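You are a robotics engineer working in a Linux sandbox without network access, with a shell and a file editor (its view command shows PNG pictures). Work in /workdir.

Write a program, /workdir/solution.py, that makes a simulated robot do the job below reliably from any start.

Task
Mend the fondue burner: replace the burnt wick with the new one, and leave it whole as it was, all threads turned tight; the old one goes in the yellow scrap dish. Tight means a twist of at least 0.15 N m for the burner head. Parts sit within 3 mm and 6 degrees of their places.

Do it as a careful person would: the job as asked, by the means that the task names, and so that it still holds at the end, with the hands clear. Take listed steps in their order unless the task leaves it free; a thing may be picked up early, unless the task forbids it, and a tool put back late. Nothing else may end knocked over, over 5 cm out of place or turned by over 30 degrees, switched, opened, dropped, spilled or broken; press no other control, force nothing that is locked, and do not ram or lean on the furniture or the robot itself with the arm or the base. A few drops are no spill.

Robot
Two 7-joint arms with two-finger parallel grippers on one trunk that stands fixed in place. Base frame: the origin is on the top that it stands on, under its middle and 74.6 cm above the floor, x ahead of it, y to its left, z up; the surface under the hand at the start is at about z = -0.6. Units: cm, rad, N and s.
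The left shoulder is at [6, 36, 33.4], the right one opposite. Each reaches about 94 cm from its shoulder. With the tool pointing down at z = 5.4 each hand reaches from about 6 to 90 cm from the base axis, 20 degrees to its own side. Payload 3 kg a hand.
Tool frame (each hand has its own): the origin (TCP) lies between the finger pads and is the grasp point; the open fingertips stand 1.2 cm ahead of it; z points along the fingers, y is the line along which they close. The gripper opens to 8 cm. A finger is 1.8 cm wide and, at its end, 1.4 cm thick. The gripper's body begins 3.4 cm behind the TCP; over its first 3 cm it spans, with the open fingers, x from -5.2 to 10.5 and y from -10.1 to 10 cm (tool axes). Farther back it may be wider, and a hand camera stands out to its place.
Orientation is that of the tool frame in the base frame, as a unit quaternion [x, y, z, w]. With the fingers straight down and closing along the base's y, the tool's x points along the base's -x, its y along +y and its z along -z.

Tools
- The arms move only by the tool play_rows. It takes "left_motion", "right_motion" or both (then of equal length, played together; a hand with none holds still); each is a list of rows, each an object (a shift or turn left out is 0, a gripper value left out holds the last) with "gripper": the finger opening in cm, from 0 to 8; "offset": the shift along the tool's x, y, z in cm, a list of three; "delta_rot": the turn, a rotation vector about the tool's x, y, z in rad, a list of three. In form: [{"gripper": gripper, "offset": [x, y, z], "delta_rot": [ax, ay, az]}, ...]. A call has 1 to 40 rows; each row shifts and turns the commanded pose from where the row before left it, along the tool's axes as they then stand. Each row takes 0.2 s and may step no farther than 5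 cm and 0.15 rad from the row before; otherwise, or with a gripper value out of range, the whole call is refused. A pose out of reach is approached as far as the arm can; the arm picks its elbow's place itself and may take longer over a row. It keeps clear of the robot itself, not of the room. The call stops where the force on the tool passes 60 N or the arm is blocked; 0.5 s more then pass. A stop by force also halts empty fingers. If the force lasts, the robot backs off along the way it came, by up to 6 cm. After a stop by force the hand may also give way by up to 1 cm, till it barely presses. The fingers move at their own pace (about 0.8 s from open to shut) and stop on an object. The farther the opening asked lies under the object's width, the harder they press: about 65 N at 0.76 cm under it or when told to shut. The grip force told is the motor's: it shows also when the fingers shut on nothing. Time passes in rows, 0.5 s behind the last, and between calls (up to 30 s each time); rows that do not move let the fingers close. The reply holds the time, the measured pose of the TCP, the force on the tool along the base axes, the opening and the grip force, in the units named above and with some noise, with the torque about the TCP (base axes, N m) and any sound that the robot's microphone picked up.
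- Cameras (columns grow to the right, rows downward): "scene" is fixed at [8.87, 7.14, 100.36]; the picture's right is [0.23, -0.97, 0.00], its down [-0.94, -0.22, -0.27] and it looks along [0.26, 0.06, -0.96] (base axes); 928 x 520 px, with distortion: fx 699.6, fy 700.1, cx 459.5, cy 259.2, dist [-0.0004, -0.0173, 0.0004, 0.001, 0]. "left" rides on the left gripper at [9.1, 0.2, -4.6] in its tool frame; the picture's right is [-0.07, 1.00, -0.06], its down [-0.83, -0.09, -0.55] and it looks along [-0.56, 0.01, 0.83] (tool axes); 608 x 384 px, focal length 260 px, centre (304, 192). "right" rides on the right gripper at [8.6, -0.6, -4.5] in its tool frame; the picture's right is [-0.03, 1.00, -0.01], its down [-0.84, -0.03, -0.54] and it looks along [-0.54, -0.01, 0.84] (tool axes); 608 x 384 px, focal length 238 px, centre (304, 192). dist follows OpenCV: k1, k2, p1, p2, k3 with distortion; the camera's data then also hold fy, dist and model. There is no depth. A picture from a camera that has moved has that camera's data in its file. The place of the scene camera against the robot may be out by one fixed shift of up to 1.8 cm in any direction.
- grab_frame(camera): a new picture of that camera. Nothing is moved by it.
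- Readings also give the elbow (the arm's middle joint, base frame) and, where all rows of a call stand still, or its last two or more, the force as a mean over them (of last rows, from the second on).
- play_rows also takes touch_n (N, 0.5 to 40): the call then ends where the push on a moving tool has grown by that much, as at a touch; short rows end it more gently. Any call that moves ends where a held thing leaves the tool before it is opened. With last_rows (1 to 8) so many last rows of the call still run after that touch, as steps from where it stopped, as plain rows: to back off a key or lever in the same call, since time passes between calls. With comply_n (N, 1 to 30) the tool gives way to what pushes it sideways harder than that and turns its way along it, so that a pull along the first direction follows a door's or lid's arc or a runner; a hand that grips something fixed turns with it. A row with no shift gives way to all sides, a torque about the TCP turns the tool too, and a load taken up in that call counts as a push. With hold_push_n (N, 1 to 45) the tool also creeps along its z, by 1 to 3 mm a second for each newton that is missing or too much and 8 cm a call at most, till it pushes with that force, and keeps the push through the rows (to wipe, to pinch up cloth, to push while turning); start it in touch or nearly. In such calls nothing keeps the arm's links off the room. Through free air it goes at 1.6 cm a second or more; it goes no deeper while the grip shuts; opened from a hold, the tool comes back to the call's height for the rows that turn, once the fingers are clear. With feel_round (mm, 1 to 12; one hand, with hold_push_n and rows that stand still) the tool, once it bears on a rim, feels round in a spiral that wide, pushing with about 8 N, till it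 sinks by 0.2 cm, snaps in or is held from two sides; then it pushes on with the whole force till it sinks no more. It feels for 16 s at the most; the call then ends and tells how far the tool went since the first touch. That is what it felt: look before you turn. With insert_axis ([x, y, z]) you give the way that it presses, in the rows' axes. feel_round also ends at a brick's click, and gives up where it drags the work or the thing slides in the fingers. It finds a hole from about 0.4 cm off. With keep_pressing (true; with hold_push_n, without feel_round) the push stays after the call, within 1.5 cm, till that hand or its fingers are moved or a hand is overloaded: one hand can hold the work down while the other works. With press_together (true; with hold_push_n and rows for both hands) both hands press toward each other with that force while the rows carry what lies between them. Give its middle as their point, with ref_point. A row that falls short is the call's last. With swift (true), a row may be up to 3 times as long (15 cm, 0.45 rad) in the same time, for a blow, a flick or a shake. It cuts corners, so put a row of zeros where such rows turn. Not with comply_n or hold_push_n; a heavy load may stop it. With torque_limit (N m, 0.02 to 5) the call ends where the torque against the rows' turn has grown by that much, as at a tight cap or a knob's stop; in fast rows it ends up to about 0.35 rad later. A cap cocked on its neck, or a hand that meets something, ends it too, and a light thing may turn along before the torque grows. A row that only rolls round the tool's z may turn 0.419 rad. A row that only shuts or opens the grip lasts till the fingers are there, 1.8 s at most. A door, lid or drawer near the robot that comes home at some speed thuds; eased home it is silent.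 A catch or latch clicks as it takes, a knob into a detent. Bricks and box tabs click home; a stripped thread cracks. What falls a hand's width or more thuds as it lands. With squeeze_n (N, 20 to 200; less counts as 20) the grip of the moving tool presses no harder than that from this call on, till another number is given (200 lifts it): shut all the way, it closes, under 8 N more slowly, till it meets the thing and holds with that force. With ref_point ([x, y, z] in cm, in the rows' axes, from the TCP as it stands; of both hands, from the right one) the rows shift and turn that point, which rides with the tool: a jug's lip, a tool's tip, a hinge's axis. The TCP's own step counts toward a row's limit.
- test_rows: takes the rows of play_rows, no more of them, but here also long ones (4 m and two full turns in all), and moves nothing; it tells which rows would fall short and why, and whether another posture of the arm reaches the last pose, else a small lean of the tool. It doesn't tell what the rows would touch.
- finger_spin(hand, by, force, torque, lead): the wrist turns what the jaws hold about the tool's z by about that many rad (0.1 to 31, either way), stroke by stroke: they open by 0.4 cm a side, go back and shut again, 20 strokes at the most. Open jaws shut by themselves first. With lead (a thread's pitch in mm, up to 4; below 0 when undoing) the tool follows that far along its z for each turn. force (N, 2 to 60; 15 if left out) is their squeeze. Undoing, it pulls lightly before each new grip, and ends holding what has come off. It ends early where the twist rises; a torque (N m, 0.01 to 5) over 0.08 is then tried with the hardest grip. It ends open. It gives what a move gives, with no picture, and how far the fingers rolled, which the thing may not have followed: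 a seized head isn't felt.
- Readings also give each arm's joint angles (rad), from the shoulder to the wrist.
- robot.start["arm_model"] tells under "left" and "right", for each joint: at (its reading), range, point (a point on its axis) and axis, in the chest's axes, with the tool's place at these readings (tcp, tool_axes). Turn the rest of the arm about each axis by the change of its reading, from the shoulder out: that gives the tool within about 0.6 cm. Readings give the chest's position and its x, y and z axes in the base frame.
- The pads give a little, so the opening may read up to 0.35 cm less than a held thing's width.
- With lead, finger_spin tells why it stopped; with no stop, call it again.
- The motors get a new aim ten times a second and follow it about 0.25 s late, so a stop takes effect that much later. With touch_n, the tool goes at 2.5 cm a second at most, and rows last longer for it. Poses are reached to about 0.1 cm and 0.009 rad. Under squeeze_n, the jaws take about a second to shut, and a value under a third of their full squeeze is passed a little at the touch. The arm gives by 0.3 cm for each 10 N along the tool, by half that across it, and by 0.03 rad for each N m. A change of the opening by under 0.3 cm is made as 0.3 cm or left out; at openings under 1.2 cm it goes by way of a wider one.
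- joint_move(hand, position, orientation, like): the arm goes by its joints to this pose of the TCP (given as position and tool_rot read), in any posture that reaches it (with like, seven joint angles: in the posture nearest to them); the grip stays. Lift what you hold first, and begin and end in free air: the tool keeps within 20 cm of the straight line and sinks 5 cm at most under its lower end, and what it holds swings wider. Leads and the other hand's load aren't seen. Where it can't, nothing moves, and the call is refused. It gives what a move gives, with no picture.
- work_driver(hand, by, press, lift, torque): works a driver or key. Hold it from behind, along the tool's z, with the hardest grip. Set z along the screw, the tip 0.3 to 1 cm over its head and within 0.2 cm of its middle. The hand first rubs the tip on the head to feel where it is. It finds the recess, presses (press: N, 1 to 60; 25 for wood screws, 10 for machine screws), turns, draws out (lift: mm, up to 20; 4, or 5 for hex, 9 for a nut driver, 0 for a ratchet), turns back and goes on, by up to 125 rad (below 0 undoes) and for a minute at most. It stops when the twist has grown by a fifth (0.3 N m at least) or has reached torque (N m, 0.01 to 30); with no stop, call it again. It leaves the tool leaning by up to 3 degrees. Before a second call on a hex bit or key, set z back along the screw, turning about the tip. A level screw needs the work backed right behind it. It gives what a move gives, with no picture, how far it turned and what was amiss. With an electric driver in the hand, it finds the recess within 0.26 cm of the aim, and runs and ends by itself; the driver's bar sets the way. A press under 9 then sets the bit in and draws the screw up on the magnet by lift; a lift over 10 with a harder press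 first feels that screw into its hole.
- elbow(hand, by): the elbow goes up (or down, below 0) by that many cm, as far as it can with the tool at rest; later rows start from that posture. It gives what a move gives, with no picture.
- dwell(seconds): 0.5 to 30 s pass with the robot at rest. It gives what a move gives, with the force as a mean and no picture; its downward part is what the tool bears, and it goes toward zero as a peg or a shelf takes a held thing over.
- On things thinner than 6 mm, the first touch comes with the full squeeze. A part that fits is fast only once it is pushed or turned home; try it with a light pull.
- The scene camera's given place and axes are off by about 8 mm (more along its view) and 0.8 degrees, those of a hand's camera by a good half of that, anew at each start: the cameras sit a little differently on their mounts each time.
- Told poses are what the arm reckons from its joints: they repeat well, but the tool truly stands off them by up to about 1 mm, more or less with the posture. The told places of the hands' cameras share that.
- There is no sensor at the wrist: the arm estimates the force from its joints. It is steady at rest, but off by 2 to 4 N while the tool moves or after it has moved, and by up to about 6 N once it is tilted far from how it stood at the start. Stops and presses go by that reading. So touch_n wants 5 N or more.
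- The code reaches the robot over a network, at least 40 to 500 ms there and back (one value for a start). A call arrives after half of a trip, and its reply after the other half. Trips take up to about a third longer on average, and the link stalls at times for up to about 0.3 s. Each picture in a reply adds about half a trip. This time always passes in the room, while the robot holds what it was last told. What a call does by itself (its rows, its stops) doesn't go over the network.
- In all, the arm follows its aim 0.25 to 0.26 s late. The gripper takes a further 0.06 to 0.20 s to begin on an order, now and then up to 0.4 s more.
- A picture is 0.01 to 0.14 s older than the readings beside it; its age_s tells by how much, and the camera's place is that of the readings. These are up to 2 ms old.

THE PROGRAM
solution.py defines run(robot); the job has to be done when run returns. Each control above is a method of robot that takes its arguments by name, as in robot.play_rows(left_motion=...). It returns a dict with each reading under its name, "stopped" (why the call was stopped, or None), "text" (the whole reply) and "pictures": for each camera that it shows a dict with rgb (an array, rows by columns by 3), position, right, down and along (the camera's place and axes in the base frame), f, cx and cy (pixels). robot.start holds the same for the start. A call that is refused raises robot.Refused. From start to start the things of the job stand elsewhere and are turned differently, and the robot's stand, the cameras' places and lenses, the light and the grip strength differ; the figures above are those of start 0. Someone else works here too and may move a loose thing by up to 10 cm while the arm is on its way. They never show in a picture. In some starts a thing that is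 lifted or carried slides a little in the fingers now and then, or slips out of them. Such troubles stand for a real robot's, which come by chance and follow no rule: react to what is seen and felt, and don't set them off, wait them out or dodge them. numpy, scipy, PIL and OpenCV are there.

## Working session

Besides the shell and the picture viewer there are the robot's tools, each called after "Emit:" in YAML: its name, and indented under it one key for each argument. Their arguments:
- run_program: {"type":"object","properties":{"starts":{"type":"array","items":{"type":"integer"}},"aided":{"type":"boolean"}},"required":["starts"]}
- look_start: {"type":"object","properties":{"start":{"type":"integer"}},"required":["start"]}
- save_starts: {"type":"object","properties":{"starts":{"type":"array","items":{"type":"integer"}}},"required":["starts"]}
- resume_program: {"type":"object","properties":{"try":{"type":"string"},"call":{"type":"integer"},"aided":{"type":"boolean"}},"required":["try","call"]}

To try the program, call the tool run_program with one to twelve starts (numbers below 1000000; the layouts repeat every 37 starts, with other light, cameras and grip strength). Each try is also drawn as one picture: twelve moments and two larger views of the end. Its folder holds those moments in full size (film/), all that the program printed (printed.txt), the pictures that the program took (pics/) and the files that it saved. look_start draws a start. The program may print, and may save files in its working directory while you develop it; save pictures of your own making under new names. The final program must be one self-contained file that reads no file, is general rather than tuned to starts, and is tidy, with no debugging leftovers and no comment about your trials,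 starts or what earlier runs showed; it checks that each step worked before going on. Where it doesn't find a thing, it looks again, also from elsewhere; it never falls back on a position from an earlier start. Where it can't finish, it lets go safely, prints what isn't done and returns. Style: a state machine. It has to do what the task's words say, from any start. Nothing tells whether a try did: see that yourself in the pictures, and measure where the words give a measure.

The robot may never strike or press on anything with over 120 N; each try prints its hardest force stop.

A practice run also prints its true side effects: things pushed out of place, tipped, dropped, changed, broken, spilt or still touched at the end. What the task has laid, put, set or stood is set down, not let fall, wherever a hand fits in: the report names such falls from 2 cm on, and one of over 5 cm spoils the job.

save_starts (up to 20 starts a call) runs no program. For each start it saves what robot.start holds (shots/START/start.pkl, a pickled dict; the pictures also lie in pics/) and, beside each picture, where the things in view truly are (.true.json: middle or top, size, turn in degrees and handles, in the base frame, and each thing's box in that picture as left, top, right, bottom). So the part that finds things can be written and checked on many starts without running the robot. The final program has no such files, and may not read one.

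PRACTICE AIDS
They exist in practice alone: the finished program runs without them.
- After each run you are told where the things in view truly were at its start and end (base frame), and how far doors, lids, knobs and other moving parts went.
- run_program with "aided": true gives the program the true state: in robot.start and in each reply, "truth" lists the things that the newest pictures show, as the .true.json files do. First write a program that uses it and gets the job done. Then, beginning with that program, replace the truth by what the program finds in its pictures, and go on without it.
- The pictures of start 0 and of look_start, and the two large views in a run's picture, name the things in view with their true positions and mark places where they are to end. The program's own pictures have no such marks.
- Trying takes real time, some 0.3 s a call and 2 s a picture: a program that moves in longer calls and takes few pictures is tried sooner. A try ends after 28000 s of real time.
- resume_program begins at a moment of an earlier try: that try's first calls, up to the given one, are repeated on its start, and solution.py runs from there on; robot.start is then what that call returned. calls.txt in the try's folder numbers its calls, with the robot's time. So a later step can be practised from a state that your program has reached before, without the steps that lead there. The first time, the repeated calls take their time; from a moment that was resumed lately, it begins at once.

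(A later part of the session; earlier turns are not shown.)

```bash
cd /workdir && cat src/d_workplace.py src/e_arm.py
```

```text
# ---------------------------------------------------------------- the workplace

MAP_STEP = 0.5
MAP = np.stack(np.meshgrid(np.arange(-10, 95, MAP_STEP), np.arange(-75, 75, MAP_STEP), [0.0]), -1)[:, :, 0]
TILE = 5.0
LEAST_LEAFLET_GAP = 1.5
TOPPLES_AT = 0.7

LIKE_ENOUGH = 0.3
FITS_WELL = 0.55
BEYOND_DOUBT = 1.35


def ring_mean(layer, inner, outer):
    """For each cell of a map: the mean of the cells between two distances from it."""
    steps = np.arange(-outer, outer + 0.01, MAP_STEP)
    distance = np.hypot(*np.meshgrid(steps, steps))
    ring = (distance >= inner) & (distance <= outer)
    return cv2.filter2D(layer.astype(np.float32), -1, ring / ring.sum())


def ways_to_rest(kind, tumbled):
    """The turns in which a thing may be found: upright, or after a fall also lying or upside down."""
    if kind.period:
        return [turn(yaw * UP) for yaw in np.arange(0, kind.period, 0.175)]
    ways = [np.eye(3)]
    if tumbled:
        ways += [turn(np.pi / 2 * heading(yaw)) for yaw in np.arange(0, np.pi if kind.two_way else 2 * np.pi, np.pi / 6)]
        ways += [] if kind.two_way else [turn([np.pi, 0, 0])]
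    return ways


def ways_to_tip(kind):
    tilts = (0.5, 1.2) if kind.two_way else (0.5, 1.4, 2.1)
    return [turn(tilt * heading(yaw)) for tilt in tilts for yaw in np.arange(0, 2 * np.pi, np.pi / (3 if tilt < 1 else 5))]


class Workplace:
    """What is known of the board and of the things on it, all of it from pictures and touch."""

    def __init__(self):
        self.things = {}
        self.mounted = [OLD_WICK, HEAD, SNUFFER, SUPPORT]
        self.board = None  # the pose of the middle of its top; x points at the leaflet
        self.board_half = None
        self.leaflet_gap = LEAST_LEAFLET_GAP

    def body(self, name):
        """A thing where it was last seen. The stand comes with all that is mounted on it."""
        if name == STAND:
            on_it = [solid.raised(KINDS[part].seat) for part in self.mounted for solid in KINDS[part].shape.solids]
            return self.things[STAND]._replace(shape=Shape(*KINDS[STAND].shape.solids, *on_it))
        return self.seated(name) if name in self.mounted else self.things[name]

    def whole_of(self, name):
        return STAND if name in self.mounted else name

    def seated(self, name):
        stand = self.things[STAND]
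        return Body(KINDS[name].shape, shifted(stand.pose, KINDS[name].seat * stand.scale * UP), stand.scale)

    def all_but(self, name):
        return [self.body(other) for other in self.things if other != name]

    def unmount(self, name):
        if name in self.mounted:
            self.things[name] = self.seated(name)
            self.mounted.remove(name)

    def mount(self, name):
        if name not in self.mounted:
            del self.things[name]
            self.mounted.append(name)

    def board_points(self, margin=1.5, step=1.0):
        return apply(self.board, flat_grid(*(self.board_half - margin), step))

    def on_board(self, points):
        return (np.abs(apply(inverse(self.board), points)[..., :2]) < self.board_half).all(-1)

    def level(self, points):
        """The height of the board, or beside it of the table, under each point."""
        return self.board[2, 3] - BOARD_THICKNESS * ~self.on_board(points)

    def ground(self, point, name=None):
        """Where a thing would come to rest under a point."""
        rise = 0.0
        if name not in (STAND, DISH):
            for other, radius, height in ((STAND, PLATE.radius, PLATE.high), (DISH, 4.5, DISH_FLOOR)):
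                if other in self.things and flat_distance(point, self.things[other].position) < radius:
                    rise = height
        return np.array([point[0], point[1], self.level(point) + rise])

    def leaflet(self, board=None, step=2.5):
        """The nearest that the leaflet's face can stand: it leans back from its foot behind the board."""
        y, z = np.meshgrid(np.arange(-20, 46, step), np.arange(0, 28, step))
        face = np.stack([self.board_half[0] + self.leaflet_gap + 0.3 * z, y, z], -1)
        return apply(self.board if board is None else board, face)

    def before_leaflet(self, point):
        return apply(inverse(self.board), point)[0] < self.board_half[0] + self.leaflet_gap + 1.5

    def obstacles(self, but):
        bodies = [self.things[name]._replace(shape=KINDS[name].shape) for name in self.things if name != but]
        bodies += [self.seated(name) for name in self.mounted if name != but]
        return np.vstack([body.points for body in bodies] + [self.leaflet().reshape(-1, 3), TRUNK.points])

    def free_spots(self, name):
        """Places on the board where a part can wait, and how awkward each is."""
        radius = KINDS[name].shape.radius
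        spots = self.board_points(margin=radius + 2)
        cost = flat_distance(spots, self.things[STAND].position)
        cost += 4 * np.maximum(apply(inverse(self.board), spots)[:, 0] - 4, 0)
        cost += 2 * np.maximum(TRUNK.radius + 15 - flat_distance(spots, np.zeros(3)), 0)
        for other, body in self.things.items():
            if other != name:
                gap = flat_distance(spots, body.position) - body.shape.radius - radius
                cost += np.where(gap < 1, np.inf, 5 * np.maximum(max(radius, 4.5 if other == STAND else 3) - gap, 0))
                cost += 1.5 * np.maximum(12 - gap, 0) * (other in (DISH, NEW_WICK))
        return spots[np.isfinite(cost)], cost[np.isfinite(cost)]

    def on_burner(self, name):
        return flat_distance(self.body(name).position, self.things[STAND].position) < 1

    def has_tumbled(self, name):
        upward = self.body(name).pose[2, 2]
        return not KINDS[name].period and (abs(upward) if KINDS[name].two_way else upward) < np.cos(TOPPLES_AT)

    def goal(self, name):
        return self.things[DISH if name == OLD_WICK else STAND].position

    def in_dish(self, name):
        inside = apply(inverse(self.things[DISH].matrix), self.things[name].middle)
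        return np.abs(inside[:2]).max() < 3.2 and inside[2] < 2.7

    def find_burner(self, view):
        """Look for a red plate with green all round it, and for the board from there."""
        ground = MAP + PLATE.high * UP
        pixels = view.camera.project(ground)
        red, green = view.shows(Colour.RED, pixels), view.shows(Colour.GREEN, pixels)
        score = (ring_mean(red, 0, 7.5) - ring_mean(red, 9.5, 12)) * ring_mean(green, 9.5, 12)
        if score.max() < 0.2:
            return False
        middle = ground.reshape(-1, 3)[score.argmax()]
        self.things[STAND] = Body(KINDS[STAND].shape, pose(middle))
        view.balance(middle + flat_grid(11, 11, 1))
        self.measure_board([view])
        return True

    def measure_board(self, views):
        """Find the board by the straight borders of the green round the stand, and the leaflet's side of it."""
        middle = self.things[STAND].position
        ground = MAP + middle[2] * UP
        green = np.any([view.shows(Colour.GREEN, view.camera.project(ground)) for view in views], axis=0)
        under_stand = flat_distance(ground, middle) < 10
        patches, _ = ndimage.label(ndimage.binary_opening(green | under_stand, iterations=3))
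        cells = ground[ndimage.binary_fill_holes(patches == patches[under_stand].max())] - middle
        marks = np.arange(-60, 60, 0.1)

        def profile(angle):
            return ndimage.gaussian_filter1d(np.histogram(cells @ heading(angle), marks)[0].astype(float), 5)

        across = max(np.arange(0, np.pi, 0.01), key=lambda angle: np.sum(np.diff(profile(angle)) ** 2))
        ends = np.array([marks[np.flatnonzero(counts > 0.3 * counts.max())[[0, -1]]]
                         for counts in (profile(across), profile(across + np.pi / 2))])
        board = pose(middle, turn(across * UP)) @ pose((*ends.mean(1), 0))
        self.board_half = (ends[:, 1] - ends[:, 0]) / 2 + BOARD_RIM
        self.board = max((board @ frame for frame in all_round(2)),
                         key=lambda each: sum(self.leaflet_likeness(view, each) for view in views))

    def leaflet_likeness(self, view, board):
        """How much reddish print amid paper shows where the leaflet would be if the board lay this way round."""
        pixels = view.camera.project(self.leaflet(board, step=0.7))
        paper = view.shows(Colour.CREAM, pixels)
        ink = view.shows(Colour.RED, pixels) | view.shows(Colour.COPPER, pixels)
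        return np.mean(ndimage.binary_closing(paper, iterations=7) & ink)

    def measure_leaflet(self, views):
        """See how far behind the board the first paper shows."""
        gaps = np.arange(LEAST_LEAFLET_GAP, 7, 0.25)
        strip = apply(self.board, [[(self.board_half[0] + gap + 0.5, y, -BOARD_THICKNESS) for y in range(-15, 40)]
                                   for gap in gaps])
        votes = np.sum([view.shows(Colour.CREAM, view.camera.project(strip)) for view in views], axis=0)
        self.leaflet_gap = gaps[np.argmax(np.sum(votes > 1, axis=1) >= 4)]

    def sightings(self, name, view, round_about, reach, tumbled=True):
        """The places within reach of a point where the picture looks most like the thing, the best first."""
        kind, others = KINDS[name], self.all_but(name)
        shape = self.body(name).shape if name == STAND else kind.shape
        scale = 1.0 if name == DISH else self.things[STAND].scale
        colours = np.unique([solid.colour for solid in kind.shape.solids])[:, None]
        spots = [(self.ground(tile, name), False) for tile in round_about + flat_grid(reach, reach, TILE)]
        spots += [(self.seated(name).position + rise * UP, True) for rise in (0, 1.2) if kind.seat and tumbled]
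        offsets, found = flat_grid(TILE / 2, TILE / 2, 0.5), []
        for spot, on_seat in spots:
            if view.shows(colours, view.camera.project(spot + offsets + UP)).mean() < 0.02:
                continue
            near = [body for body in others if flat_distance(body.position, spot) < 20]
            for axes in ways_to_rest(kind, tumbled):
                body = Body(shape, pose(axes=axes), scale).resting_at(spot)
                scores = likeness(view, body, near, offsets)
                body = body.moved(pose(offsets[scores.argmax()]))
                if scores.max() > 0.7 * LIKE_ENOUGH and (on_seat or self.has_room(name, body)):
                    found.append((likeness(view, body, near)[0] * (1 if self.on_board(spot) else 0.8), body))
        return [body for score, body in sorted(found, key=lambda each: -each[0]) if score > 0.7 * LIKE_ENOUGH]

    def has_room(self, name, body):
        clear_of_stand = KINDS[name].period or self.body(STAND).gap_to(body.middle[None]) > 0.8
        return clear_of_stand and self.before_leaflet(body.middle)

    def match(self, name, views, body):
        """Fit a resting thing to the pictures. Gives its merit, 0 if it isn't there, and the fitted body."""
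        others, yaw = self.all_but(name), 0.2 if KINDS[name].period else 0
        lift = 0.03 if name in (STAND, DISH) else 0.3 if len(views) == 1 else 1.0
        upright = tilt_of(body.pose) < TOPPLES_AT
        level = body._replace(pose=pose(body.position, turn(swing(body.pose[:3, 2], UP)) @ body.pose[:3, :3]))
        best = fit(views, level if upright else body, others,
                   spreads((1, 1, lift), (0, 0, yaw if upright else 0.3), size=0.04 * (name == DISH)))
        if name not in (STAND, DISH):
            start = best.body if tilt_of(body.pose) < 0.1 else body
            tipped = fit(views, start, others, spreads((1, 1, lift), (0.25, 0.25, yaw)),
                         frame=pose(start.middle, start.pose[:3, :3]))
            if tipped.score > best.score + 0.07 and apart(tipped.body.pose, best.body.pose)[1] > 0.06:
                best = tipped
        alike = max(likeness(view, best.body, others)[0] for view in views)
        merit = best.score + alike / 2 + 0.15 * (tilt_of(best.body.pose) < TOPPLES_AT)
        return merit * (best.score > FITS_WELL and alike > LIKE_ENOUGH), best.body

    def confirm(self, name, views):
        """Refine a thing's place, if it is still about where it was. If in doubt, try it tipped every way."""
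        last = self.body(name)
        matches = [self.match(name, views, last)]
        if matches[0][0] < BEYOND_DOUBT and not KINDS[name].period:
            about_middle = pose(-last.shape.height / 2 * last.scale * UP)
            matches += [self.match(name, views, last._replace(pose=pose(last.middle, axes) @ about_middle))
                        for axes in ways_to_tip(KINDS[name])]
        return self.accept(name, matches)

    def accept(self, name, matches):
        merit, body = max(matches, key=lambda each: each[0])
        if merit:
            self.things[name] = body
        return merit > 0

    def spot(self, name, view, reach=15):
        """Find a thing in a hand's picture: where it was, else on its seat, else anywhere within reach."""
        last = self.body(name)
        matches = [self.match(name, [view], last)]
        if matches[0][0] < BEYOND_DOUBT:
            guesses = self.sightings(name, view, last.middle, reach)
            guesses = guesses[:6] + [guess for guess in guesses[6:] if tilt_of(guess.pose) < 0.1][:2]
            guesses += [self.seated(name)] if KINDS[name].seat else []
            matches += [self.match(name, [view], guess) for guess in guesses]
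        return self.accept(name, matches)


# ---------------------------------------------------------------- the arms

OVERHEAD = 44.0
ROWS_PER_CALL = 40
ARM_GIVE = 0.02  # cm for each newton along the tool, where the arm is stiffest

# Steps per row of 0.2 s.
BRISK, STEADY, GENTLE, CREEP = 3.5, 1.8, 0.4, 0.1


def pointing_down(yaw, lean=0.0):
    """Tool axes with the camera facing along yaw. A positive lean tips the hand away from its camera."""
    return turn(yaw * UP) @ np.diag([-1.0, 1.0, -1.0]) @ turn([0, lean, 0])


class Arm:
    """One arm, with what it holds. It keeps the held thing's place in `things` up to date."""

    def __init__(self, robot, side, things):
        self.robot, self.side, self.things = robot, side, things
        self.outward = 1 if side == "left" else -1
        self.shoulder = np.add(robot.start["chest position"], robot.start["arm_model"][side]["point"][0])
        self.camera_error = np.zeros(7)
        self.calibrated = False
        self.held = None
        self.held_pose = None  # in the tool frame
        self.held_width = 0.0
        self.read(robot.start)

    def read(self, reply):
        def reading(name):
            return np.asarray(reply[f"{self.side}_{name}"], float)

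        self.pose = pose(reading("position"), Rotation.from_quat(reading("tool_rot")).as_matrix())
        self.aim = self.pose
        self.width, self.joints = float(reading("width")), reading("joint angles")
        self.push, self.twist = (-reading(name) @ self.pose[:3, 2] for name in ("ft_force", "wrist_torque"))
        self.stopped = reply["stopped"] or ""
        if self.held:
            self.hold(self.held, self.held_pose)
            if self.width < self.held_width - 0.6 or "left the tool" in self.stopped:
                lost, self.held = self.held, None
                raise Mishap(f"the {lost} slipped out of the fingers")

    def hold(self, name, held_pose):
        self.held, self.held_pose = name, held_pose
        self.things[name] = self.things[name]._replace(pose=self.pose @ held_pose)

    def easy_yaw(self, point):
        """The yaw that leaves the wrist in the middle of its range."""
        return bearing(point - self.shoulder) - 0.8 * self.outward

    def wind_up(self, tool):
        return wrap(bearing(tool[:3, 1]) - np.pi / 2 - self.easy_yaw(tool[:3, 3]))

    def way(self, goals, step, twist=0.14):
        """Poses from the present aim through the goals, swinging round the shoulder and keeping the wrist in range."""
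        poses, by_joint = [self.aim], self.outward * (self.joints[6] + 0.8)
        wound = by_joint + wrap(self.wind_up(self.aim) - by_joint)
        for end in goals:
            start = poses[-1]
            near, far = start[:3, 3] - self.shoulder, end[:3, 3] - self.shoulder
            sweep = wrap(bearing(far) - bearing(near))
            winding = wrap(self.wind_up(end) - wound)
            if abs(wound + winding) > max(abs(wound), np.pi) + 0.3:
                winding = self.wind_up(end) - wound
            spin, wound = sweep + winding, wound + winding
            lean = rotvec_of(start[:3, :3].T @ turn(-spin * UP) @ end[:3, :3])
            stretch = turn(-sweep * UP) @ far - near
            length = np.hypot(np.linalg.norm(stretch), sweep * np.linalg.norm([near[:2], far[:2]], axis=1).max())
            count = int(max(length / step, (abs(spin) + np.linalg.norm(lean)) / twist)) + 1
            poses += [pose(self.shoulder + turn(share * sweep * UP) @ (near + share * stretch),
                           turn(share * spin * UP) @ start[:3, :3] @ turn(share * lean))
                      for share in np.arange(1, count + 1) / count]
        return poses[1:]

    def rows_to(self, poses):
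        steps = [inverse(before) @ after for before, after in zip([self.aim, *poses], poses)]
        return [{"offset": step[:3, 3].tolist(), "delta_rot": rotvec_of(step[:3, :3]).tolist()} for step in steps]

    def can_reach(self, *goals):
        rows = self.rows_to(self.way(goals, step=15, twist=0.6))
        return "fall short" not in self.robot.test_rows(**{f"{self.side}_motion": rows})["text"]

    def play(self, rows, aim=None, **options):
        """Play rows that should end at the aim. The aim is kept, drawn a little toward the reading, unless missed."""
        self.read(self.robot.play_rows(**{f"{self.side}_motion": rows}, **options))
        if aim is not None and not self.stopped and self.is_at(aim):
            error = inverse(aim) @ self.pose
            self.aim = aim @ pose(0.2 * error[:3, 3], turn(0.2 * rotvec_of(error[:3, :3])))

    def is_at(self, goal):
        distance, angle = apart(goal, self.pose)
        return distance < 0.3 and angle < 0.03

    def follow(self, poses, **options):
        for first in range(0, len(poses), ROWS_PER_CALL):
            stretch = poses[first:first + ROWS_PER_CALL]
            self.play(self.rows_to(stretch), stretch[-1], **options)
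            if self.stopped or not self.is_at(stretch[-1]):
                break

    def move(self, *goals, step=STEADY):
        """Go through free air."""
        self.follow(self.way(goals, step) + [goals[-1]])
        if not self.stopped and not self.is_at(goals[-1]) and apart(goals[-1], self.pose)[0] < 2:
            self.follow(self.way(goals[-1:], step) + [goals[-1]])
        if self.stopped or apart(goals[-1], self.pose)[0] > 0.6:
            raise Mishap(f"the {self.side} hand did not get to where it was sent: {self.stopped or 'out of reach'}")

    def feel_to(self, goal, slow_for=1.2):
        """Go toward a pose till the tool bears on something. Tells whether it did."""
        distance = apart(goal, self.aim)[0]
        early = shifted(goal, (self.aim[:3, 3] - goal[:3, 3]) * min(1, slow_for / max(distance, 0.01)))
        for end, step, touch in ((early, GENTLE, 8), (goal, CREEP, 6)):
            self.follow(self.way([end], step), touch_n=touch)
        return bool(self.stopped)

    def bear(self, push):
        """Press along the tool on what it touches, or ease off, to about this push."""
        for _ in range(4):
            if abs(push - self.push) > 5:
                self.play([{"offset": [0, 0, ARM_GIVE * (push - self.push) / 4]}] * 4 + [{}] * 3)

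    def twist_at_rest(self):
        """The reading wanders, so take its mean over a while."""
        twists = []
        for _ in range(8):
            self.read(self.robot.dwell(seconds=1.5))
            twists.append(self.twist)
        return np.mean(twists)

    def roll(self, angle, lead=0.0, twist=0.12):
        """Turn about the tool's z, clockwise if positive, following a thread of this lead."""
        count = int(abs(angle) / twist) + 1
        row = {"offset": [0, 0, lead * angle / (2 * np.pi) / count], "delta_rot": [0, 0, angle / count]}
        self.play([row] * count)
        if self.stopped:
            raise Mishap(f"the turn was {self.stopped}")

    def feel_round(self):
        """Feel in a spiral for the way in, where the held part has come down on a rim."""
        self.play([{}] * 3, hold_push_n=10, feel_round=3)
        self.bear(3)

    def spin(self, **how):
        self.read(self.robot.finger_spin(hand=self.side, **how))

    def open(self, width):
        self.held = None
        if abs(width - self.width) > 0.3:
            self.play([{"gripper": float(min(width, 8))}, {}], self.aim)

    def shut(self, squeeze):
        self.play([{"gripper": 0}, {}], self.aim, squeeze_n=squeeze)
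        self.held_width = self.width

    def is_contorted(self):
        return abs(self.joints[2]) > 1.0

    def straighten(self):
        """Rows let the shoulder's joints drift against each other. Set them straight again, with the tool at rest."""
        if self.is_contorted():
            swung, wound = bearing(self.aim[:3, 3] - self.shoulder), self.wind_up(self.aim)
            self.read(self.robot.joint_move(hand=self.side, position=self.aim[:3, 3].tolist(),
                                            orientation=Rotation.from_matrix(self.aim[:3, :3]).as_quat().tolist(),
                                            like=[-self.outward * swung, 0, 0, 2.1, 0, 1.1, self.outward * wound - 0.8]))

    def fly_to(self, point, lean=0.0):
        """Go up, above all that stands on the table, and across."""
        for stop in (self.aim, pose(point, pointing_down(self.easy_yaw(point), lean))):
            self.move(at_height(stop, OVERHEAD), step=BRISK)
            self.straighten()

    def withdraw(self):
        self.fly_to(self.shoulder + 38 * heading(0.55 * self.outward))

    def look(self):
        picture = self.robot.grab_frame(camera=self.side)["pictures"][self.side]
        return View(picture, self.camera_error, [Body(fingers(self.width), self.pose)])
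```

```bash
cd /workdir && cat src/f_handling.py
```

```text
# ---------------------------------------------------------------- handling

LOOK_FROM, HOVER, ABOVE_SEAT = 14.0, 4.0, 3.2
STROKE = 2.4
BETWEEN_THE_ARMS = np.array([34.0, 0.0, 0.0])
YAWS = np.arange(0, 2 * np.pi, np.pi / 18)
LEANS = np.arange(-0.6, 1.1, 0.15)

# The axis of a held thing, in the tool frame, that is easiest to stand upright: the camera's side leans least far.
HANDIEST_AXIS = turn([0, -0.15, 0]) @ -UP

# From where a hand's camera is calibrated on the burner: turn of the wrist, lean, and distance of the TCP.
CALIBRATION_VIEWS = ((0.0, 0.3, 25), (1.4, 0.3, 19), (0.8, 0.0, 12), (-0.5, 0.3, 12), (-1.4, 0.0, 18))


def grasps_by_spokes(kind, body):
    return [(0, pose(apply(body.matrix @ frame, kind.grip), (body.pose @ frame)[:3, :3] @ pointing_down(0)))
            for frame in all_round(3)]


def grasps_standing(kind, body):
    """Take a round thing by its top, best from straight above."""
    axis = body.pose[:3, 2] * np.sign(body.pose[2, 2])
    grip = body.middle + (kind.grip[2] - kind.shape.height / 2) * body.scale * axis
    return [(4 * abs(lean), pose(grip + 0.3 * abs(lean) * axis, turn(swing(UP, axis)) @ pointing_down(yaw, lean)))
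            for yaw, lean in product(YAWS + bearing(body.pose[:3, 0]), LEANS)]


def grasps_lying(kind, body):
    """Take a tumbled thing across its widest part, leaning so that it can be righted; failing that, by its ends."""
    widest = max(kind.shape.solids, key=lambda solid: solid.radius)
    grasps = []
    for quarter, skew, lean in product(range(4), (0, -0.15, 0.15, -0.3, 0.3), LEANS):
        axes = pointing_down(bearing(body.pose[:3, 2]) + quarter * np.pi / 2 + skew, lean)
        grip = body.middle if quarter % 2 else apply(body.matrix, (widest.low + widest.high) / 2 * UP)
        handiness = body.pose[:3, 2] @ axes @ HANDIEST_AXIS
        handiness = abs(handiness) if kind.two_way else handiness
        cost = 4 * abs(skew) + abs(lean) + 3 * (quarter % 2) - 7 * min(handiness, 0.6)
        grasps.append((cost, backed_off(pose(grip, axes), 0.4)))
    return grasps


class Handler:
    """Looks for things, picks them up and puts them down, with one arm at work and the other out of the way."""

    def __init__(self, robot):
        self.robot = robot
        self.place = Workplace()
        self.arms = [Arm(robot, side, self.place.things) for side in ("left", "right")]
        self.arm = None
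        self.last_choice = None  # an arm and a tool pose
        self.shunned = []  # the choices after which the present step went wrong

    # ---- choosing an arm

    def other_shoulder(self, arm):
        return self.arms[arm is self.arms[0]].shoulder

    def ease(self, arm, points):
        """How far inside the region in which an arm works freely, with its tool pointing down, each point lies."""
        points, board = np.asarray(points), self.place.board
        radius = flat_distance(points, arm.shoulder)
        ease = np.minimum(radius - 34, 75 - radius)
        if apply(inverse(board), arm.shoulder)[0] > self.place.board_half[0]:
            # It stands in line with the leaflet, which its shoulder would brush if it swung far round.
            ease = np.minimum(ease, 20 * ((points - arm.shoulder) @ board[:3, 1] / radius - 0.45))
        return ease

    def use(self, arm):
        if arm is not self.arm or arm.is_contorted():
            self.withdraw()
            self.arm = arm
            arm.fly_to(self.place.things[STAND].position)
        if not arm.calibrated:
            self.calibrate()

    def use_arm_for(self, *points):
        def fitness(arm):
            return min(self.ease(arm, points).min(), 3) + 1.5 * (arm is self.arm) - sum(arm is who for who, _ in self.shunned)

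        if not (self.arm and self.arm.held):
            self.use(max(self.arms, key=fitness))

    def withdraw(self):
        if self.arm:
            if self.way_out(self.arm.aim):
                self.travel(*self.way_out(self.arm.aim))
            self.arm.withdraw()

    def calibrate(self):
        """Find the camera's error, and the burner's place and size, from several pictures of the burner."""
        arm, place = self.arm, self.place
        first = not any(each.calibrated for each in self.arms)
        middle, views = place.body(STAND).middle, []
        for wind_up, lean, distance in CALIBRATION_VIEWS:
            arm.move(backed_off(pose(middle, pointing_down(arm.easy_yaw(middle) + wind_up, lean)), distance), step=BRISK)
            views.append(self.look())
        spread = spreads((1, 1, 0.8 if first else 0.1), (0, 0, 0.1), size=0.04 * first,
                         camera=(0.5, 0.5, 0.5, 0.012, 0.012, 0.012, 0.004))
        for guess in place.sightings(STAND, views[0], middle, 2 * TILE)[:3]:
            match = fit(views, guess, [], spread, ((24, 11), *FROM_AFAR, FROM_AFAR[-1]))
            if match.score > FITS_WELL:
                break
        else:
            raise Mishap("the pictures of the burner do not agree")
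        place.things[STAND], arm.camera_error, arm.calibrated = match.body, match.camera_error, True
        if first:
            for view in views:
                view.camera = view.camera.corrected(match.camera_error)
            place.measure_board(views)
            place.measure_leaflet(views)

    # ---- planning

    def gaps(self, tool, jaws, obstacles):
        """How far the hand's body and the fingers stay from the things round them and from the ground."""
        obstacles = obstacles[flat_distance(obstacles, tool[:3, 3]) < 25]
        bodies = Body(PALM, tool), Body(jaws, tool)
        lowest = [points[points[:, 2] < points[:, 2].min() + 1.5] for points in (body.points for body in bodies)]
        return [min(body.gap_to(obstacles), np.min(points[:, 2] - self.place.level(points)))
                for body, points in zip(bodies, lowest)]

    def awkwardness(self, tool, jaws, obstacles):
        """What speaks against a tool pose: little room, much turning, an earlier mishap. It is inf without room."""
        arm = self.arm
        if tilt_of(-tool) > 1.1:
            return np.inf
        palm_gap, finger_gap = self.gaps(tool, jaws, obstacles)
        if palm_gap < 0.2 or finger_gap < -0.1:
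            return np.inf
        arm_gap = flat_distance(apply(tool, PALM.points), self.other_shoulder(arm)).min()
        distance, angle = apart(tool, arm.aim)
        return (0.1 * arm.wind_up(tool) ** 2 + (0.6 if distance < 1.5 * HOVER else 0.1) * angle
                - 0.3 * min(palm_gap, 3) - 0.5 * min(finger_gap, 1) - 2 * min(arm_gap, 11)
                + sum(np.less(apart(tool, failed), (6, 0.6)).all() for _, failed in self.shunned))

    def choose(self, options, opening, but=None):
        """Of (cost, tool pose) pairs, the best pose that is clear of all things but one and within reach."""
        jaws, obstacles = fingers(opening), self.place.obstacles(but)
        tools = np.array([tool for _, tool in options])
        costs = np.array([cost + self.awkwardness(tool, jaws, obstacles) for cost, tool in options])
        for _ in range(min(np.isfinite(costs).sum(), 50)):
            best = costs.argmin()
            if self.can_get_to(tools[best]):
                self.last_choice = self.arm, tools[best]
                return tools[best]
            costs += 0.4 * (np.abs(tools - tools[best])[:, :3, :3].max((1, 2)) < 0.27)
            costs[best] = np.inf
        raise Mishap(f"there is no room for the {self.arm.side} hand there")

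    def shun_last_choice(self):
        if self.last_choice:
            self.shunned.append(self.last_choice)

    def can_get_to(self, tool):
        hover = backed_off(tool, HOVER)
        approach = self.way_out(hover) or [backed_off(hover, HOVER)]
        return self.arm.can_reach(*self.way_out(self.arm.aim), *approach, hover, backed_off(tool, -0.5))

    def opening_for(self, name):
        return 2 * KINDS[name].shape.radius + 2 if self.place.has_tumbled(name) else KINDS[name].opening

    def plan_grasp(self, name):
        kind, body = KINDS[name], self.place.body(name)
        grasps = grasps_by_spokes if kind.period else grasps_lying if self.place.has_tumbled(name) else grasps_standing
        return self.choose(grasps(kind, body), self.opening_for(name), name)

    def upright_at(self, spot, yaw, share=1.0):
        """The tool pose that stands the held thing on a spot, righted by the given share."""
        arm = self.arm
        axes = pointing_down(yaw) @ turn(share * swing(arm.held_pose[:3, 2], -UP))
        body = self.place.things[arm.held]._replace(pose=pose(axes=axes) @ arm.held_pose)
        return body.resting_at(spot).pose @ inverse(arm.held_pose)

    def plan_seating(self):
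        name = self.arm.held
        seat = self.place.seated(name)
        if KINDS[name].period:
            tools = [seat.pose @ frame @ inverse(self.arm.held_pose) for frame in all_round(3)]
        else:
            tools = [self.upright_at(seat.position, yaw) for yaw in YAWS + bearing(seat.pose[:3, 0])]
        return self.choose([(0, tool) for tool in tools], self.arm.width + 1, name)

    def way_out(self, tool):
        """Close by the other arm a hand may neither rise nor turn: the pose by which it comes and goes, if any."""
        shifts = np.linspace(0, 1, 21)[:, None] * (BETWEEN_THE_ARMS - tool[:3, 3]) * (1, 1, 0)
        distances = flat_distance(tool[:3, 3] + shifts, self.other_shoulder(self.arm))
        return [shifted(tool, shifts[np.argmax(distances > 32)])] if distances[0] < 28 else []

    def travel(self, goal):
        """Go to a pose, rising as far as it takes to pass over the burner and all else with what is held."""
        arm, stand = self.arm, self.place.things[STAND]
        lid = Tube(Colour.STEEL, PLATE.radius, *[KINDS[STAND].shape.height] * 2).surface()
        obstacles = np.vstack([self.place.obstacles(arm.held), apply(stand.matrix, lid)])
        moving = [Body(PALM, np.eye(4)), Body(fingers(arm.width), np.eye(4))]
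        moving += [self.place.things[arm.held]._replace(pose=arm.held_pose)] if arm.held else []

        def safe_height(tool):
            near = obstacles[flat_distance(obstacles, tool[:3, 3]) < 18]
            for z in np.arange(near[:, 2].max(initial=0) + 8, tool[2, 3] - 1, -1.0):
                if min(body.moved(at_height(tool, max(z, tool[2, 3]))).gap_to(near) for body in moving) < 1.0:
                    return z + 1
            return tool[2, 3]

        def route(*goals):
            way = [arm.aim, *arm.way(goals, 2.5)]
            heights = ndimage.maximum_filter1d([safe_height(tool) for tool in way], 3)
            heights = np.minimum(np.maximum.accumulate(heights), np.maximum.accumulate(heights[::-1])[::-1])
            return [*map(at_height, way, heights), goal]

        poses, detour = route(goal), self.way_out(arm.aim) + self.way_out(goal)
        if detour and not arm.can_reach(*poses[::len(poses) // 20 + 1]):
            poses = route(*detour, goal)
        arm.move(*poses, step=2.6)

    # ---- looking

    def look(self):
        view = self.arm.look()
        view.balance(self.place.board_points())
        return view

    def scene_view(self):
        view = View(self.robot.grab_frame(camera="scene")["pictures"]["scene"])
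        if self.place.board is not None:
            view.balance(self.place.board_points())
        return view

    def look_at(self, point, distance=LOOK_FROM):
        options = [(2 * lean, backed_off(pose(point, pointing_down(yaw, lean)), distance))
                   for yaw, lean in product(YAWS[::2], (0, 0.25, 0.5))]
        self.travel(self.choose(options, self.arm.width))
        return self.look()

    def first_views(self):
        """Pictures in which to look for the burner: the scene camera's, then each hand's from high up."""
        self.arm = None
        for arm in self.arms:
            arm.withdraw()
        yield self.scene_view()
        for arm in self.arms:
            for inward in (0.2, 0.6, 1.0):
                point = arm.shoulder + 45 * heading(-inward * arm.outward)
                arm.fly_to(point, lean=0.4)
                view = arm.look()
                arm.withdraw()
                yield view

    def wide_views(self):
        """Pictures that take in much: the scene camera's, then the hand's from high over the board."""
        yield self.scene_view()
        for along in (0, 0.6, -0.6):
            point = apply(self.place.board, (-4, along * self.place.board_half[1], 0))
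            self.use_arm_for(point)
            yield self.look_at(point, 30)

    def places_to_try(self, name):
        """Where to look for a thing: where it was last, then wherever the wide pictures show its like."""
        place, tried = self.place, []
        if name in place.things:
            yield place.things[name]
        for view in self.wide_views():
            count = len(tried)
            for body in place.sightings(name, view, place.board[:3, 3], 45, tumbled=False):
                new = all(flat_distance(body.position, point) > 6 for point in tried)
                if new and len(tried) < count + 2:
                    tried.append(body.position)
                    yield body

    def find(self, name):
        """Bring a hand over a thing, or over the burner that it is part of, and see how it lies. Gives the picture."""
        place, goal = self.place, self.place.goal(name)
        name = place.whole_of(name)
        for guess in self.places_to_try(name):
            place.things[name] = guess
            for _ in range(3):
                top = place.ground(place.things[name].middle, name) + KINDS[name].shape.height * UP
                self.use_arm_for(top, goal)
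                view = self.look_at(top, 10 if name == STAND else LOOK_FROM)
                if not place.spot(name, view):
                    break
                if flat_distance(place.things[name].middle, top) < 4:
                    return view
        raise Mishap(f"the {name} is nowhere to be seen")

    def check_hold(self, view):
        """See how the held thing sits in the fingers now."""
        arm = self.arm
        body, others = self.place.things[arm.held], self.place.all_but(arm.held)
        roll = 0.02 if KINDS[arm.held].period else 0
        kept = fit([view], body, others, spreads((0.03, 0.03, 0.03), (0.005, 0.005, roll)), FROM_NEAR, arm.pose)
        slid = fit([view], body, others, spreads((0.4, 0.05, 0.4), (0.02, 0.2, roll)), FROM_AFAR, arm.pose)
        best = slid if slid.score > kept.score + 0.05 else kept
        arm.hold(arm.held, inverse(arm.pose) @ best.body.pose)

    # ---- picking up and putting down

    def grasp(self, name):
        """Shut the fingers on a thing, after a look from above and one from close by."""
        from_above = self.find(name)
        arm, place = self.arm, self.place
        arm.open(self.opening_for(name))
        self.travel(backed_off(self.plan_grasp(name), HOVER))
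        if not place.confirm(place.whole_of(name), [from_above, self.look()]):
            raise Mishap(f"the {name} is no longer where it was")
        tool = self.plan_grasp(name)
        self.travel(backed_off(tool, HOVER))
        self.close_on(name, tool)

    def close_on(self, name, tool):
        """Go down round a thing and shut. On the head, the fingertips first feel for the shoulder under its collar."""
        arm, kind, body = self.arm, KINDS[name], self.place.body(name)
        tumbled = self.place.has_tumbled(name)
        by_collar = name == HEAD and not tumbled
        touched = arm.feel_to(backed_off(tool, -0.5 * by_collar))
        if apart(arm.pose, tool)[0] > 0.45 + LONGEST_THREAD * by_collar:
            raise Mishap(f"the fingers met something before they were round the {name}")
        if touched:
            arm.move(backed_off(arm.aim, 0.08))
        arm.shut(kind.squeeze)
        if abs(arm.width - (np.ptp(self.as_held(name).points[:, 1]) if tumbled else kind.width * body.scale)) > 0.35:
            raise Mishap(f"the fingers did not get hold of the {name}")

    def head_rise(self):
        """How far above its seat the head is, with the fingers shut on its collar."""
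        return self.arm.pose[2, 3] - apply(self.place.seated(HEAD).matrix, KINDS[HEAD].grip)[2]

    def shift_grip(self, tool):
        arm = self.arm
        arm.open(KINDS[HEAD].opening)
        arm.move(backed_off(arm.aim, 0.3), backed_off(tool, 0.3))
        self.close_on(HEAD, tool)

    def unscrew(self):
        """Turn the grasped head back, stroke by stroke, till it has come up its thread and rises no more."""
        arm, risen = self.arm, -np.inf
        stroke_start = pose(arm.aim[:3, 3], pointing_down(arm.easy_yaw(arm.aim[:3, 3]) - STROKE / 2))
        for _ in range(8):
            self.shift_grip(at_height(stroke_start, arm.pose[2, 3]))
            before, risen = risen, self.head_rise()
            if SHORTEST_THREAD < risen < before + 0.55 * THREAD_PITCH * STROKE / (2 * np.pi):
                return arm.roll(-STROKE / 3, THREAD_PITCH)
            arm.roll(-STROKE, THREAD_PITCH)
        raise Mishap("the burner head has not come up its thread")

    def run_down(self):
        """Spin the head, which stands on its thread, down till it begins to bind. The hand has to be on its axis."""
        arm, head = self.arm, self.place.things[HEAD]
        tool = pose(apply(head.matrix, KINDS[HEAD].grip), pointing_down(bearing(-arm.pose[:3, 0])))
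        off_by, leaning = apart(tool, arm.pose)
        arm.held = None
        if off_by > 0.15 or leaning > 0.04:
            self.shift_grip(tool)
        for _ in range(3):
            arm.spin(by=16, force=40, lead=10 * THREAD_PITCH, torque=0.08)
            if arm.stopped:
                break

    def as_held(self, name):
        """A grasped thing in the tool frame. The flat pads have centred it and squared it up."""
        body = self.place.body(name).moved(inverse(self.arm.pose))
        axis = body.pose[:3, 2]
        square = axis * ((0, 1, 0) if abs(axis[1]) > 0.7 else (1, 0, 1))
        turned = turn(swing(axis, square / np.linalg.norm(square)))
        if KINDS[name].two_way and square @ HANDIEST_AXIS < 0:
            turned = turn([0, np.pi, 0]) @ turned
        return body.moved(pose(body.middle * (1, 0, 1), turned) @ pose(-body.middle))

    def take(self, name):
        """Note that the grasped thing now goes with the hand. The head's depth in it has been felt."""
        self.place.unmount(name)
        body = self.as_held(name)
        felt = apply(body.matrix, KINDS[name].grip)[2] * (name == HEAD and tilt_of(-body.pose) < 0.1)
        self.arm.hold(name, shifted(body.pose, -felt * UP))

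    def lift(self):
        """Lift the held thing. If that takes force, or the burner comes along, set it back."""
        arm, place = self.arm, self.place
        low = arm.aim
        high = shifted(low, ABOVE_SEAT * UP) if place.on_burner(arm.held) else backed_off(low, HOVER)
        arm.follow(arm.way([high], GENTLE))
        stuck = arm.stopped or arm.push < -10
        if arm.held == HEAD and place.on_burner(HEAD):
            stuck = stuck or not place.confirm(STAND, [self.look()])
        if stuck:
            arm.feel_to(low)
            name, arm.held = arm.held, None
            raise Mishap(f"the {name} does not come free")

    def pick_up(self, name):
        if self.arm.held != name:
            self.grasp(name)
            if name == HEAD and self.place.on_burner(HEAD) and tilt_of(self.place.body(HEAD).pose) < 0.08:
                self.unscrew()
            self.take(name)
            self.lift()

    def pick_up_upright(self, name):
        """A thing that can only be taken aslant is first stood in the open and taken anew."""
        for _ in range(4):
            self.pick_up(name)
            if tilt_of(-self.arm.held_pose) < 0.1:
                return
            self.put_aside()
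        raise Mishap(f"the {name} can't be taken upright")

    def let_go(self):
        arm = self.arm
        arm.open(arm.width + 1.0)
        arm.move(backed_off(arm.aim, HOVER), step=2 * GENTLE)

    def set_down(self, spots):
        """Stand the held thing on the handiest of some spots, as nearly upright as the hand has room for."""
        arm = self.arm

        def plan():
            shares = np.linspace(1, 0, int(tilt_of(-arm.held_pose) / 0.15) + 1)
            return self.choose([(0.3 * rank + 10 * (1 - share), self.upright_at(spot, yaw, share))
                                for (rank, spot), yaw, share in product(enumerate(spots), YAWS[::2], shares)],
                               arm.width + 1, arm.held)

        self.travel(shifted(plan(), ABOVE_SEAT * UP))
        self.check_hold(self.look())
        tool = plan()
        self.travel(shifted(tool, ABOVE_SEAT * UP))
        touched = arm.feel_to(shifted(tool, -1.5 * UP), slow_for=2.3)
        if not touched or arm.pose[2, 3] > tool[2, 3] + 1.0:
            raise Mishap(f"the {arm.held} did not come down on the spot")
        self.let_go()

    def can_take_again(self, name, spot):
        kind, obstacles = KINDS[name], self.place.obstacles(name)
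        jaws = fingers(kind.opening)
        return any(min(self.gaps(pose(spot + kind.grip[2] * UP, pointing_down(yaw)), jaws, obstacles)) > 0.3
                   for yaw in YAWS[::2])

    def put_aside(self):
        name = self.arm.held
        spots, cost = self.place.free_spots(name)
        cost += 5 * np.maximum(2 - self.ease(self.arm, spots), 0)
        cost += 2 * np.maximum(28 - flat_distance(spots, self.other_shoulder(self.arm)), 0)
        cost += sum(10 * (flat_distance(spots, failed[:3, 3]) < 5) for _, failed in self.shunned)
        best = []
        for spot in spots[cost.argsort()]:
            if len(best) < 3 and all(flat_distance(spot, other) > 2.5 for other in best):
                if KINDS[name].period or self.can_take_again(name, spot):
                    best.append(spot)
        self.set_down(best)

    def put_straight_down(self):
        self.arm.feel_to(at_height(self.arm.aim, self.place.board[2, 3] - BOARD_THICKNESS))
        self.let_go()

    def put_in_dish(self):
        place = self.place
        for _ in range(3):
            floor = place.things[DISH].position + DISH_FLOOR * UP
            self.travel(self.choose([(0, self.upright_at(floor + 8 * UP, yaw)) for yaw in YAWS[::2]],
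                                    self.arm.width, self.arm.held))
            if place.spot(DISH, self.look()) and flat_distance(floor, place.things[DISH].position) < 4:
                return self.set_down([place.things[DISH].position + DISH_FLOOR * UP])
        raise Mishap("the dish is no longer where it was")

    def lower_onto_seat(self, short_by=0.0):
        """Bring the held part over the burner, line it up by sight, and lower it till it bears."""
        arm, place, name = self.arm, self.place, self.arm.held
        over_pins = max(KINDS[STAND].shape.height + 2 - KINDS[name].seat, ABOVE_SEAT)
        self.travel(shifted(self.plan_seating(), over_pins * UP))
        for height, then in ((over_pins, ABOVE_SEAT), (ABOVE_SEAT, ABOVE_SEAT - 0.4)):
            view = self.look()
            self.check_hold(view)
            if not place.spot(STAND, view):
                raise Mishap("the burner is no longer where it was")
            tool = self.plan_seating()
            arm.move(shifted(tool, height * UP), shifted(tool, then * UP))

        def too_high():
            return place.things[name].position[2] > place.seated(name).position[2] + short_by + 0.25

        arm.feel_to(shifted(tool, -0.5 * UP), slow_for=2.4)
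        if too_high():
            arm.feel_round()
        if too_high():
            raise Mishap(f"the {name} does not go down onto its seat")

    def is_seated(self, name):
        """Look at a part from close by and from higher up, and tell whether it sits where it belongs."""
        arm, place = self.arm, self.place
        views = [self.look()]
        arm.move(backed_off(arm.aim, 7))
        views.append(self.look())
        place.things[name] = place.seated(name)
        if not (place.confirm(STAND, views) and place.confirm(name, views)):
            return False
        body = place.things[name]
        return np.linalg.norm(body.middle - place.seated(name).middle) < 0.28 and tilt_of(body.pose) < 0.09
```

```bash
cd /workdir && cat src/g_machine.py; cat dev/drop.py dev/tail.py
```

```text
# ---------------------------------------------------------------- the job

class State(Enum):
    SURVEY = "find the burner, the dish and the new wick"
    REMOVE_SUPPORT = "lift off the pot support"
    REMOVE_SNUFFER = "lift off the snuffer"
    LOOSEN_HEAD = "loosen the burner head"
    REMOVE_HEAD = "unscrew the burner head"
    SCRAP_WICK = "put the burnt wick in the scrap dish"
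    FIT_WICK = "put the new wick in"
    FIT_HEAD = "screw the burner head on"
    TIGHTEN_HEAD = "tighten the burner head"
    FIT_SNUFFER = "put the snuffer back"
    FIT_SUPPORT = "put the pot support back"
    INSPECT = "look the work over"
    CLEAR_HANDS = "take the hands away"
    DONE = "done"


TRIES_PER_STATE = 8
HOLD_DOWN = 32  # the push that keeps the loose stand from turning with the head

# Twists in N m. Both lie well over the 0.15 asked for, since the reading is rough.
AT_THE_STOP = 0.62
PADS_SLIPPING = 0.3


class Job:
    """The state machine. Each state's method does one step, checks it and names the next state."""

    def __init__(self, robot):
        self.hands = Handler(robot)
        self.place = self.hands.place

    def run(self):
        state, failures = State.SURVEY, Counter()
        while state is not State.DONE:
            try:
                state = getattr(self, state.name.lower())()
                self.hands.shunned.clear()
            except (Mishap, self.hands.robot.Refused) as trouble:
                print(f"Trying to {state.value}: {trouble}.")
                failures[state] += 1
                if failures[state] == TRIES_PER_STATE:
                    return self.give_up(state)
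                self.hands.shun_last_choice()
                self.safely(self.back_away)
        print("The new wick is in, the burner is whole with its head tight, and the burnt wick is in the dish.")

    def safely(self, action):
        try:
            action()
        except (Mishap, self.hands.robot.Refused) as trouble:
            print(f"While getting clear: {trouble}.")

    def back_away(self):
        arm = self.hands.arm
        if arm and arm.pose[2, 3] < 20:
            if not arm.held and 0.5 < arm.width < arm.held_width + 0.5:
                arm.open(arm.width + 1.0)
            arm.move(shifted(arm.aim, HOVER * UP), step=2 * GENTLE)

    def give_up(self, state):
        hands = self.hands
        self.safely(self.back_away)
        for way_to_let_go in (hands.put_aside, hands.put_straight_down):
            if hands.arm and hands.arm.held:
                self.safely(way_to_let_go)
        self.safely(hands.withdraw)
        steps = list(State)
        print("Not done: " + "; ".join(step.value for step in steps[steps.index(state):-1]) + ".")

    def survey(self):
        hands, place = self.hands, self.place
        if not any(arm.calibrated for arm in hands.arms) and not any(map(place.find_burner, hands.first_views())):
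            raise Mishap("the burner is nowhere to be seen")
        hands.find(DISH)
        hands.find(NEW_WICK)
        spots, cost = place.free_spots(SUPPORT)
        hands.use_arm_for(spots[cost.argmin()], place.things[STAND].position)
        return State.REMOVE_SUPPORT

    def remove_support(self):
        self.hands.pick_up(SUPPORT)
        self.hands.put_aside()
        return State.REMOVE_SNUFFER

    def remove_snuffer(self):
        self.hands.pick_up(SNUFFER)
        self.hands.put_aside()
        return State.LOOSEN_HEAD

    def loosen_head(self):
        hands, place = self.hands, self.place
        hands.grasp(HEAD)
        stand = place.things[STAND].pose
        for _ in range(3):
            hands.arm.bear(HOLD_DOWN)
            hands.arm.roll(-0.23, THREAD_PITCH, twist=0.04)
        hands.arm.bear(0)
        hands.let_go()
        hands.find(STAND)
        if abs(wrap(apart(stand, place.things[STAND].pose)[1], THIRD)) > 0.35:
            raise Mishap("the stand turned along with the head")
        return State.REMOVE_HEAD

    def remove_head(self):
        self.hands.pick_up(HEAD)
        self.hands.put_aside()
        return State.SCRAP_WICK

    def scrap_wick(self):
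        hands, place = self.hands, self.place
        if not hands.arm.held:
            hands.find(DISH)
        hands.pick_up(OLD_WICK)
        hands.put_in_dish()
        if not self.is_scrapped():
            raise Mishap("the burnt wick is not in the dish")
        return State.INSPECT if SUPPORT in place.mounted else State.FIT_WICK

    def is_scrapped(self):
        self.place.spot(DISH, self.hands.find(OLD_WICK))
        return self.place.in_dish(OLD_WICK)

    def fit(self, name):
        hands = self.hands
        hands.pick_up_upright(name)
        hands.lower_onto_seat()
        hands.let_go()
        if not hands.is_seated(name):
            raise Mishap(f"the {name} does not sit right")
        self.place.mount(name)

    def fit_wick(self):
        self.fit(NEW_WICK)
        return State.FIT_HEAD

    def fit_head(self):
        hands = self.hands
        hands.pick_up_upright(HEAD)
        hands.lower_onto_seat(short_by=LONGEST_THREAD)
        hands.run_down()
        hands.let_go()
        if not hands.is_seated(HEAD):
            raise Mishap("the burner head has not run down its thread")
        self.place.mount(HEAD)
        return State.TIGHTEN_HEAD

    def tighten_head(self):
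        """Turn in small steps, reading the twist at rest, till it shoots up or stays high as the pads slip."""
        hands = self.hands
        hands.grasp(HEAD)
        arm = hands.arm
        slack, twists = arm.twist_at_rest(), [0.0] * 32
        arm.bear(HOLD_DOWN)
        while twists[-1] < AT_THE_STOP and np.median(twists[-56:]) < PADS_SLIPPING:
            if len(twists) > 160:
                arm.bear(0)
                raise Mishap("the burner head is not tight yet")
            arm.roll(0.012, THREAD_PITCH)
            twists.append(arm.twist - slack)
        arm.bear(0)
        print("tight", len(twists) - 32, round(hands.head_rise(), 2), " ".join("%.0f" % (100 * t) for t in twists[-6:]))
        hands.let_go()
        return State.FIT_SNUFFER

    def fit_snuffer(self):
        self.fit(SNUFFER)
        return State.FIT_SUPPORT

    def fit_support(self):
        self.fit(SUPPORT)
        return State.INSPECT

    def inspect(self):
        self.hands.find(STAND)
        return State.CLEAR_HANDS if self.is_scrapped() else State.SCRAP_WICK

    def clear_hands(self):
        self.hands.withdraw()
        return State.DONE


def run(robot):
    Job(robot).run()

# forced drops
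_follow = Arm.follow
_state = {}
def _dropping_follow(self, poses, **options):
    if 'rng' not in _state:
        rng = _state['rng'] = np.random.default_rng(int(np.asarray(self.robot.start['pictures']['scene']['rgb'], np.int64).sum()) + SEED)
        _state['left'] = Counter({n: 1 for n in DROP})
    rng = _state['rng']
    caller = _sys._getframe(2).f_code.co_name
    if self.held and _state['left'][self.held] > 0 and caller == 'travel' and apart(self.aim, poses[-1])[0] > 6 and rng.random() < (0.5 if self.held in (HEAD, SNUFFER, SUPPORT) and not _state.get(self.held) else 1):
        _state['left'][self.held] -= 1
        _follow(self, poses[:rng.integers(1, len(poses))], **options)
        name = self.held; print('DROP', name, np.round(self.pose[:3, 3]), len(self.robot.log))
        rep = dict(self.robot.play_rows(**{self.side + '_motion': [{'gripper': min(self.width + 1.2, 8)}, {}, {}]}))
        rep['stopped'] = 'the held thing left the tool'
        return self.read(rep)
    if self.held and caller == 'travel' and apart(self.aim, poses[-1])[0] > 6: _state[self.held] = 1
    _follow(self, poses, **options)
Arm.follow = _dropping_follow
DROP = (SUPPORT, SNUFFER, HEAD, OLD_WICK, NEW_WICK); SEED = 0


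# ======================= development wrapper (never part of the final file)
import pickle as _pk, time as _tm, traceback as _tb, sys as _sys
_real_run = run
class _Log:
    def __init__(s, robot):
        s._r = robot; s.start = robot.start; s.Refused = robot.Refused; s.log = [('start', {}, robot.start)]
    def __getattr__(s, name):
        def call(**k):
            try: rep = getattr(s._r, name)(**k)
            except s._r.Refused as e:
                s.log.append((name, k, str(e))); raise
            s.log.append((name, k, rep)); return rep
        return call
def run(robot):
    r = _Log(robot); t0 = _tm.process_time()
    try: _real_run(r)
    except Exception: print(_tb.format_exc()[-900:])
    finally:
        print('calls', len(r.log), 'cpu', round(_tm.process_time() - t0))
        _pk.dump(r.log, open('log.pkl', 'wb'))
```

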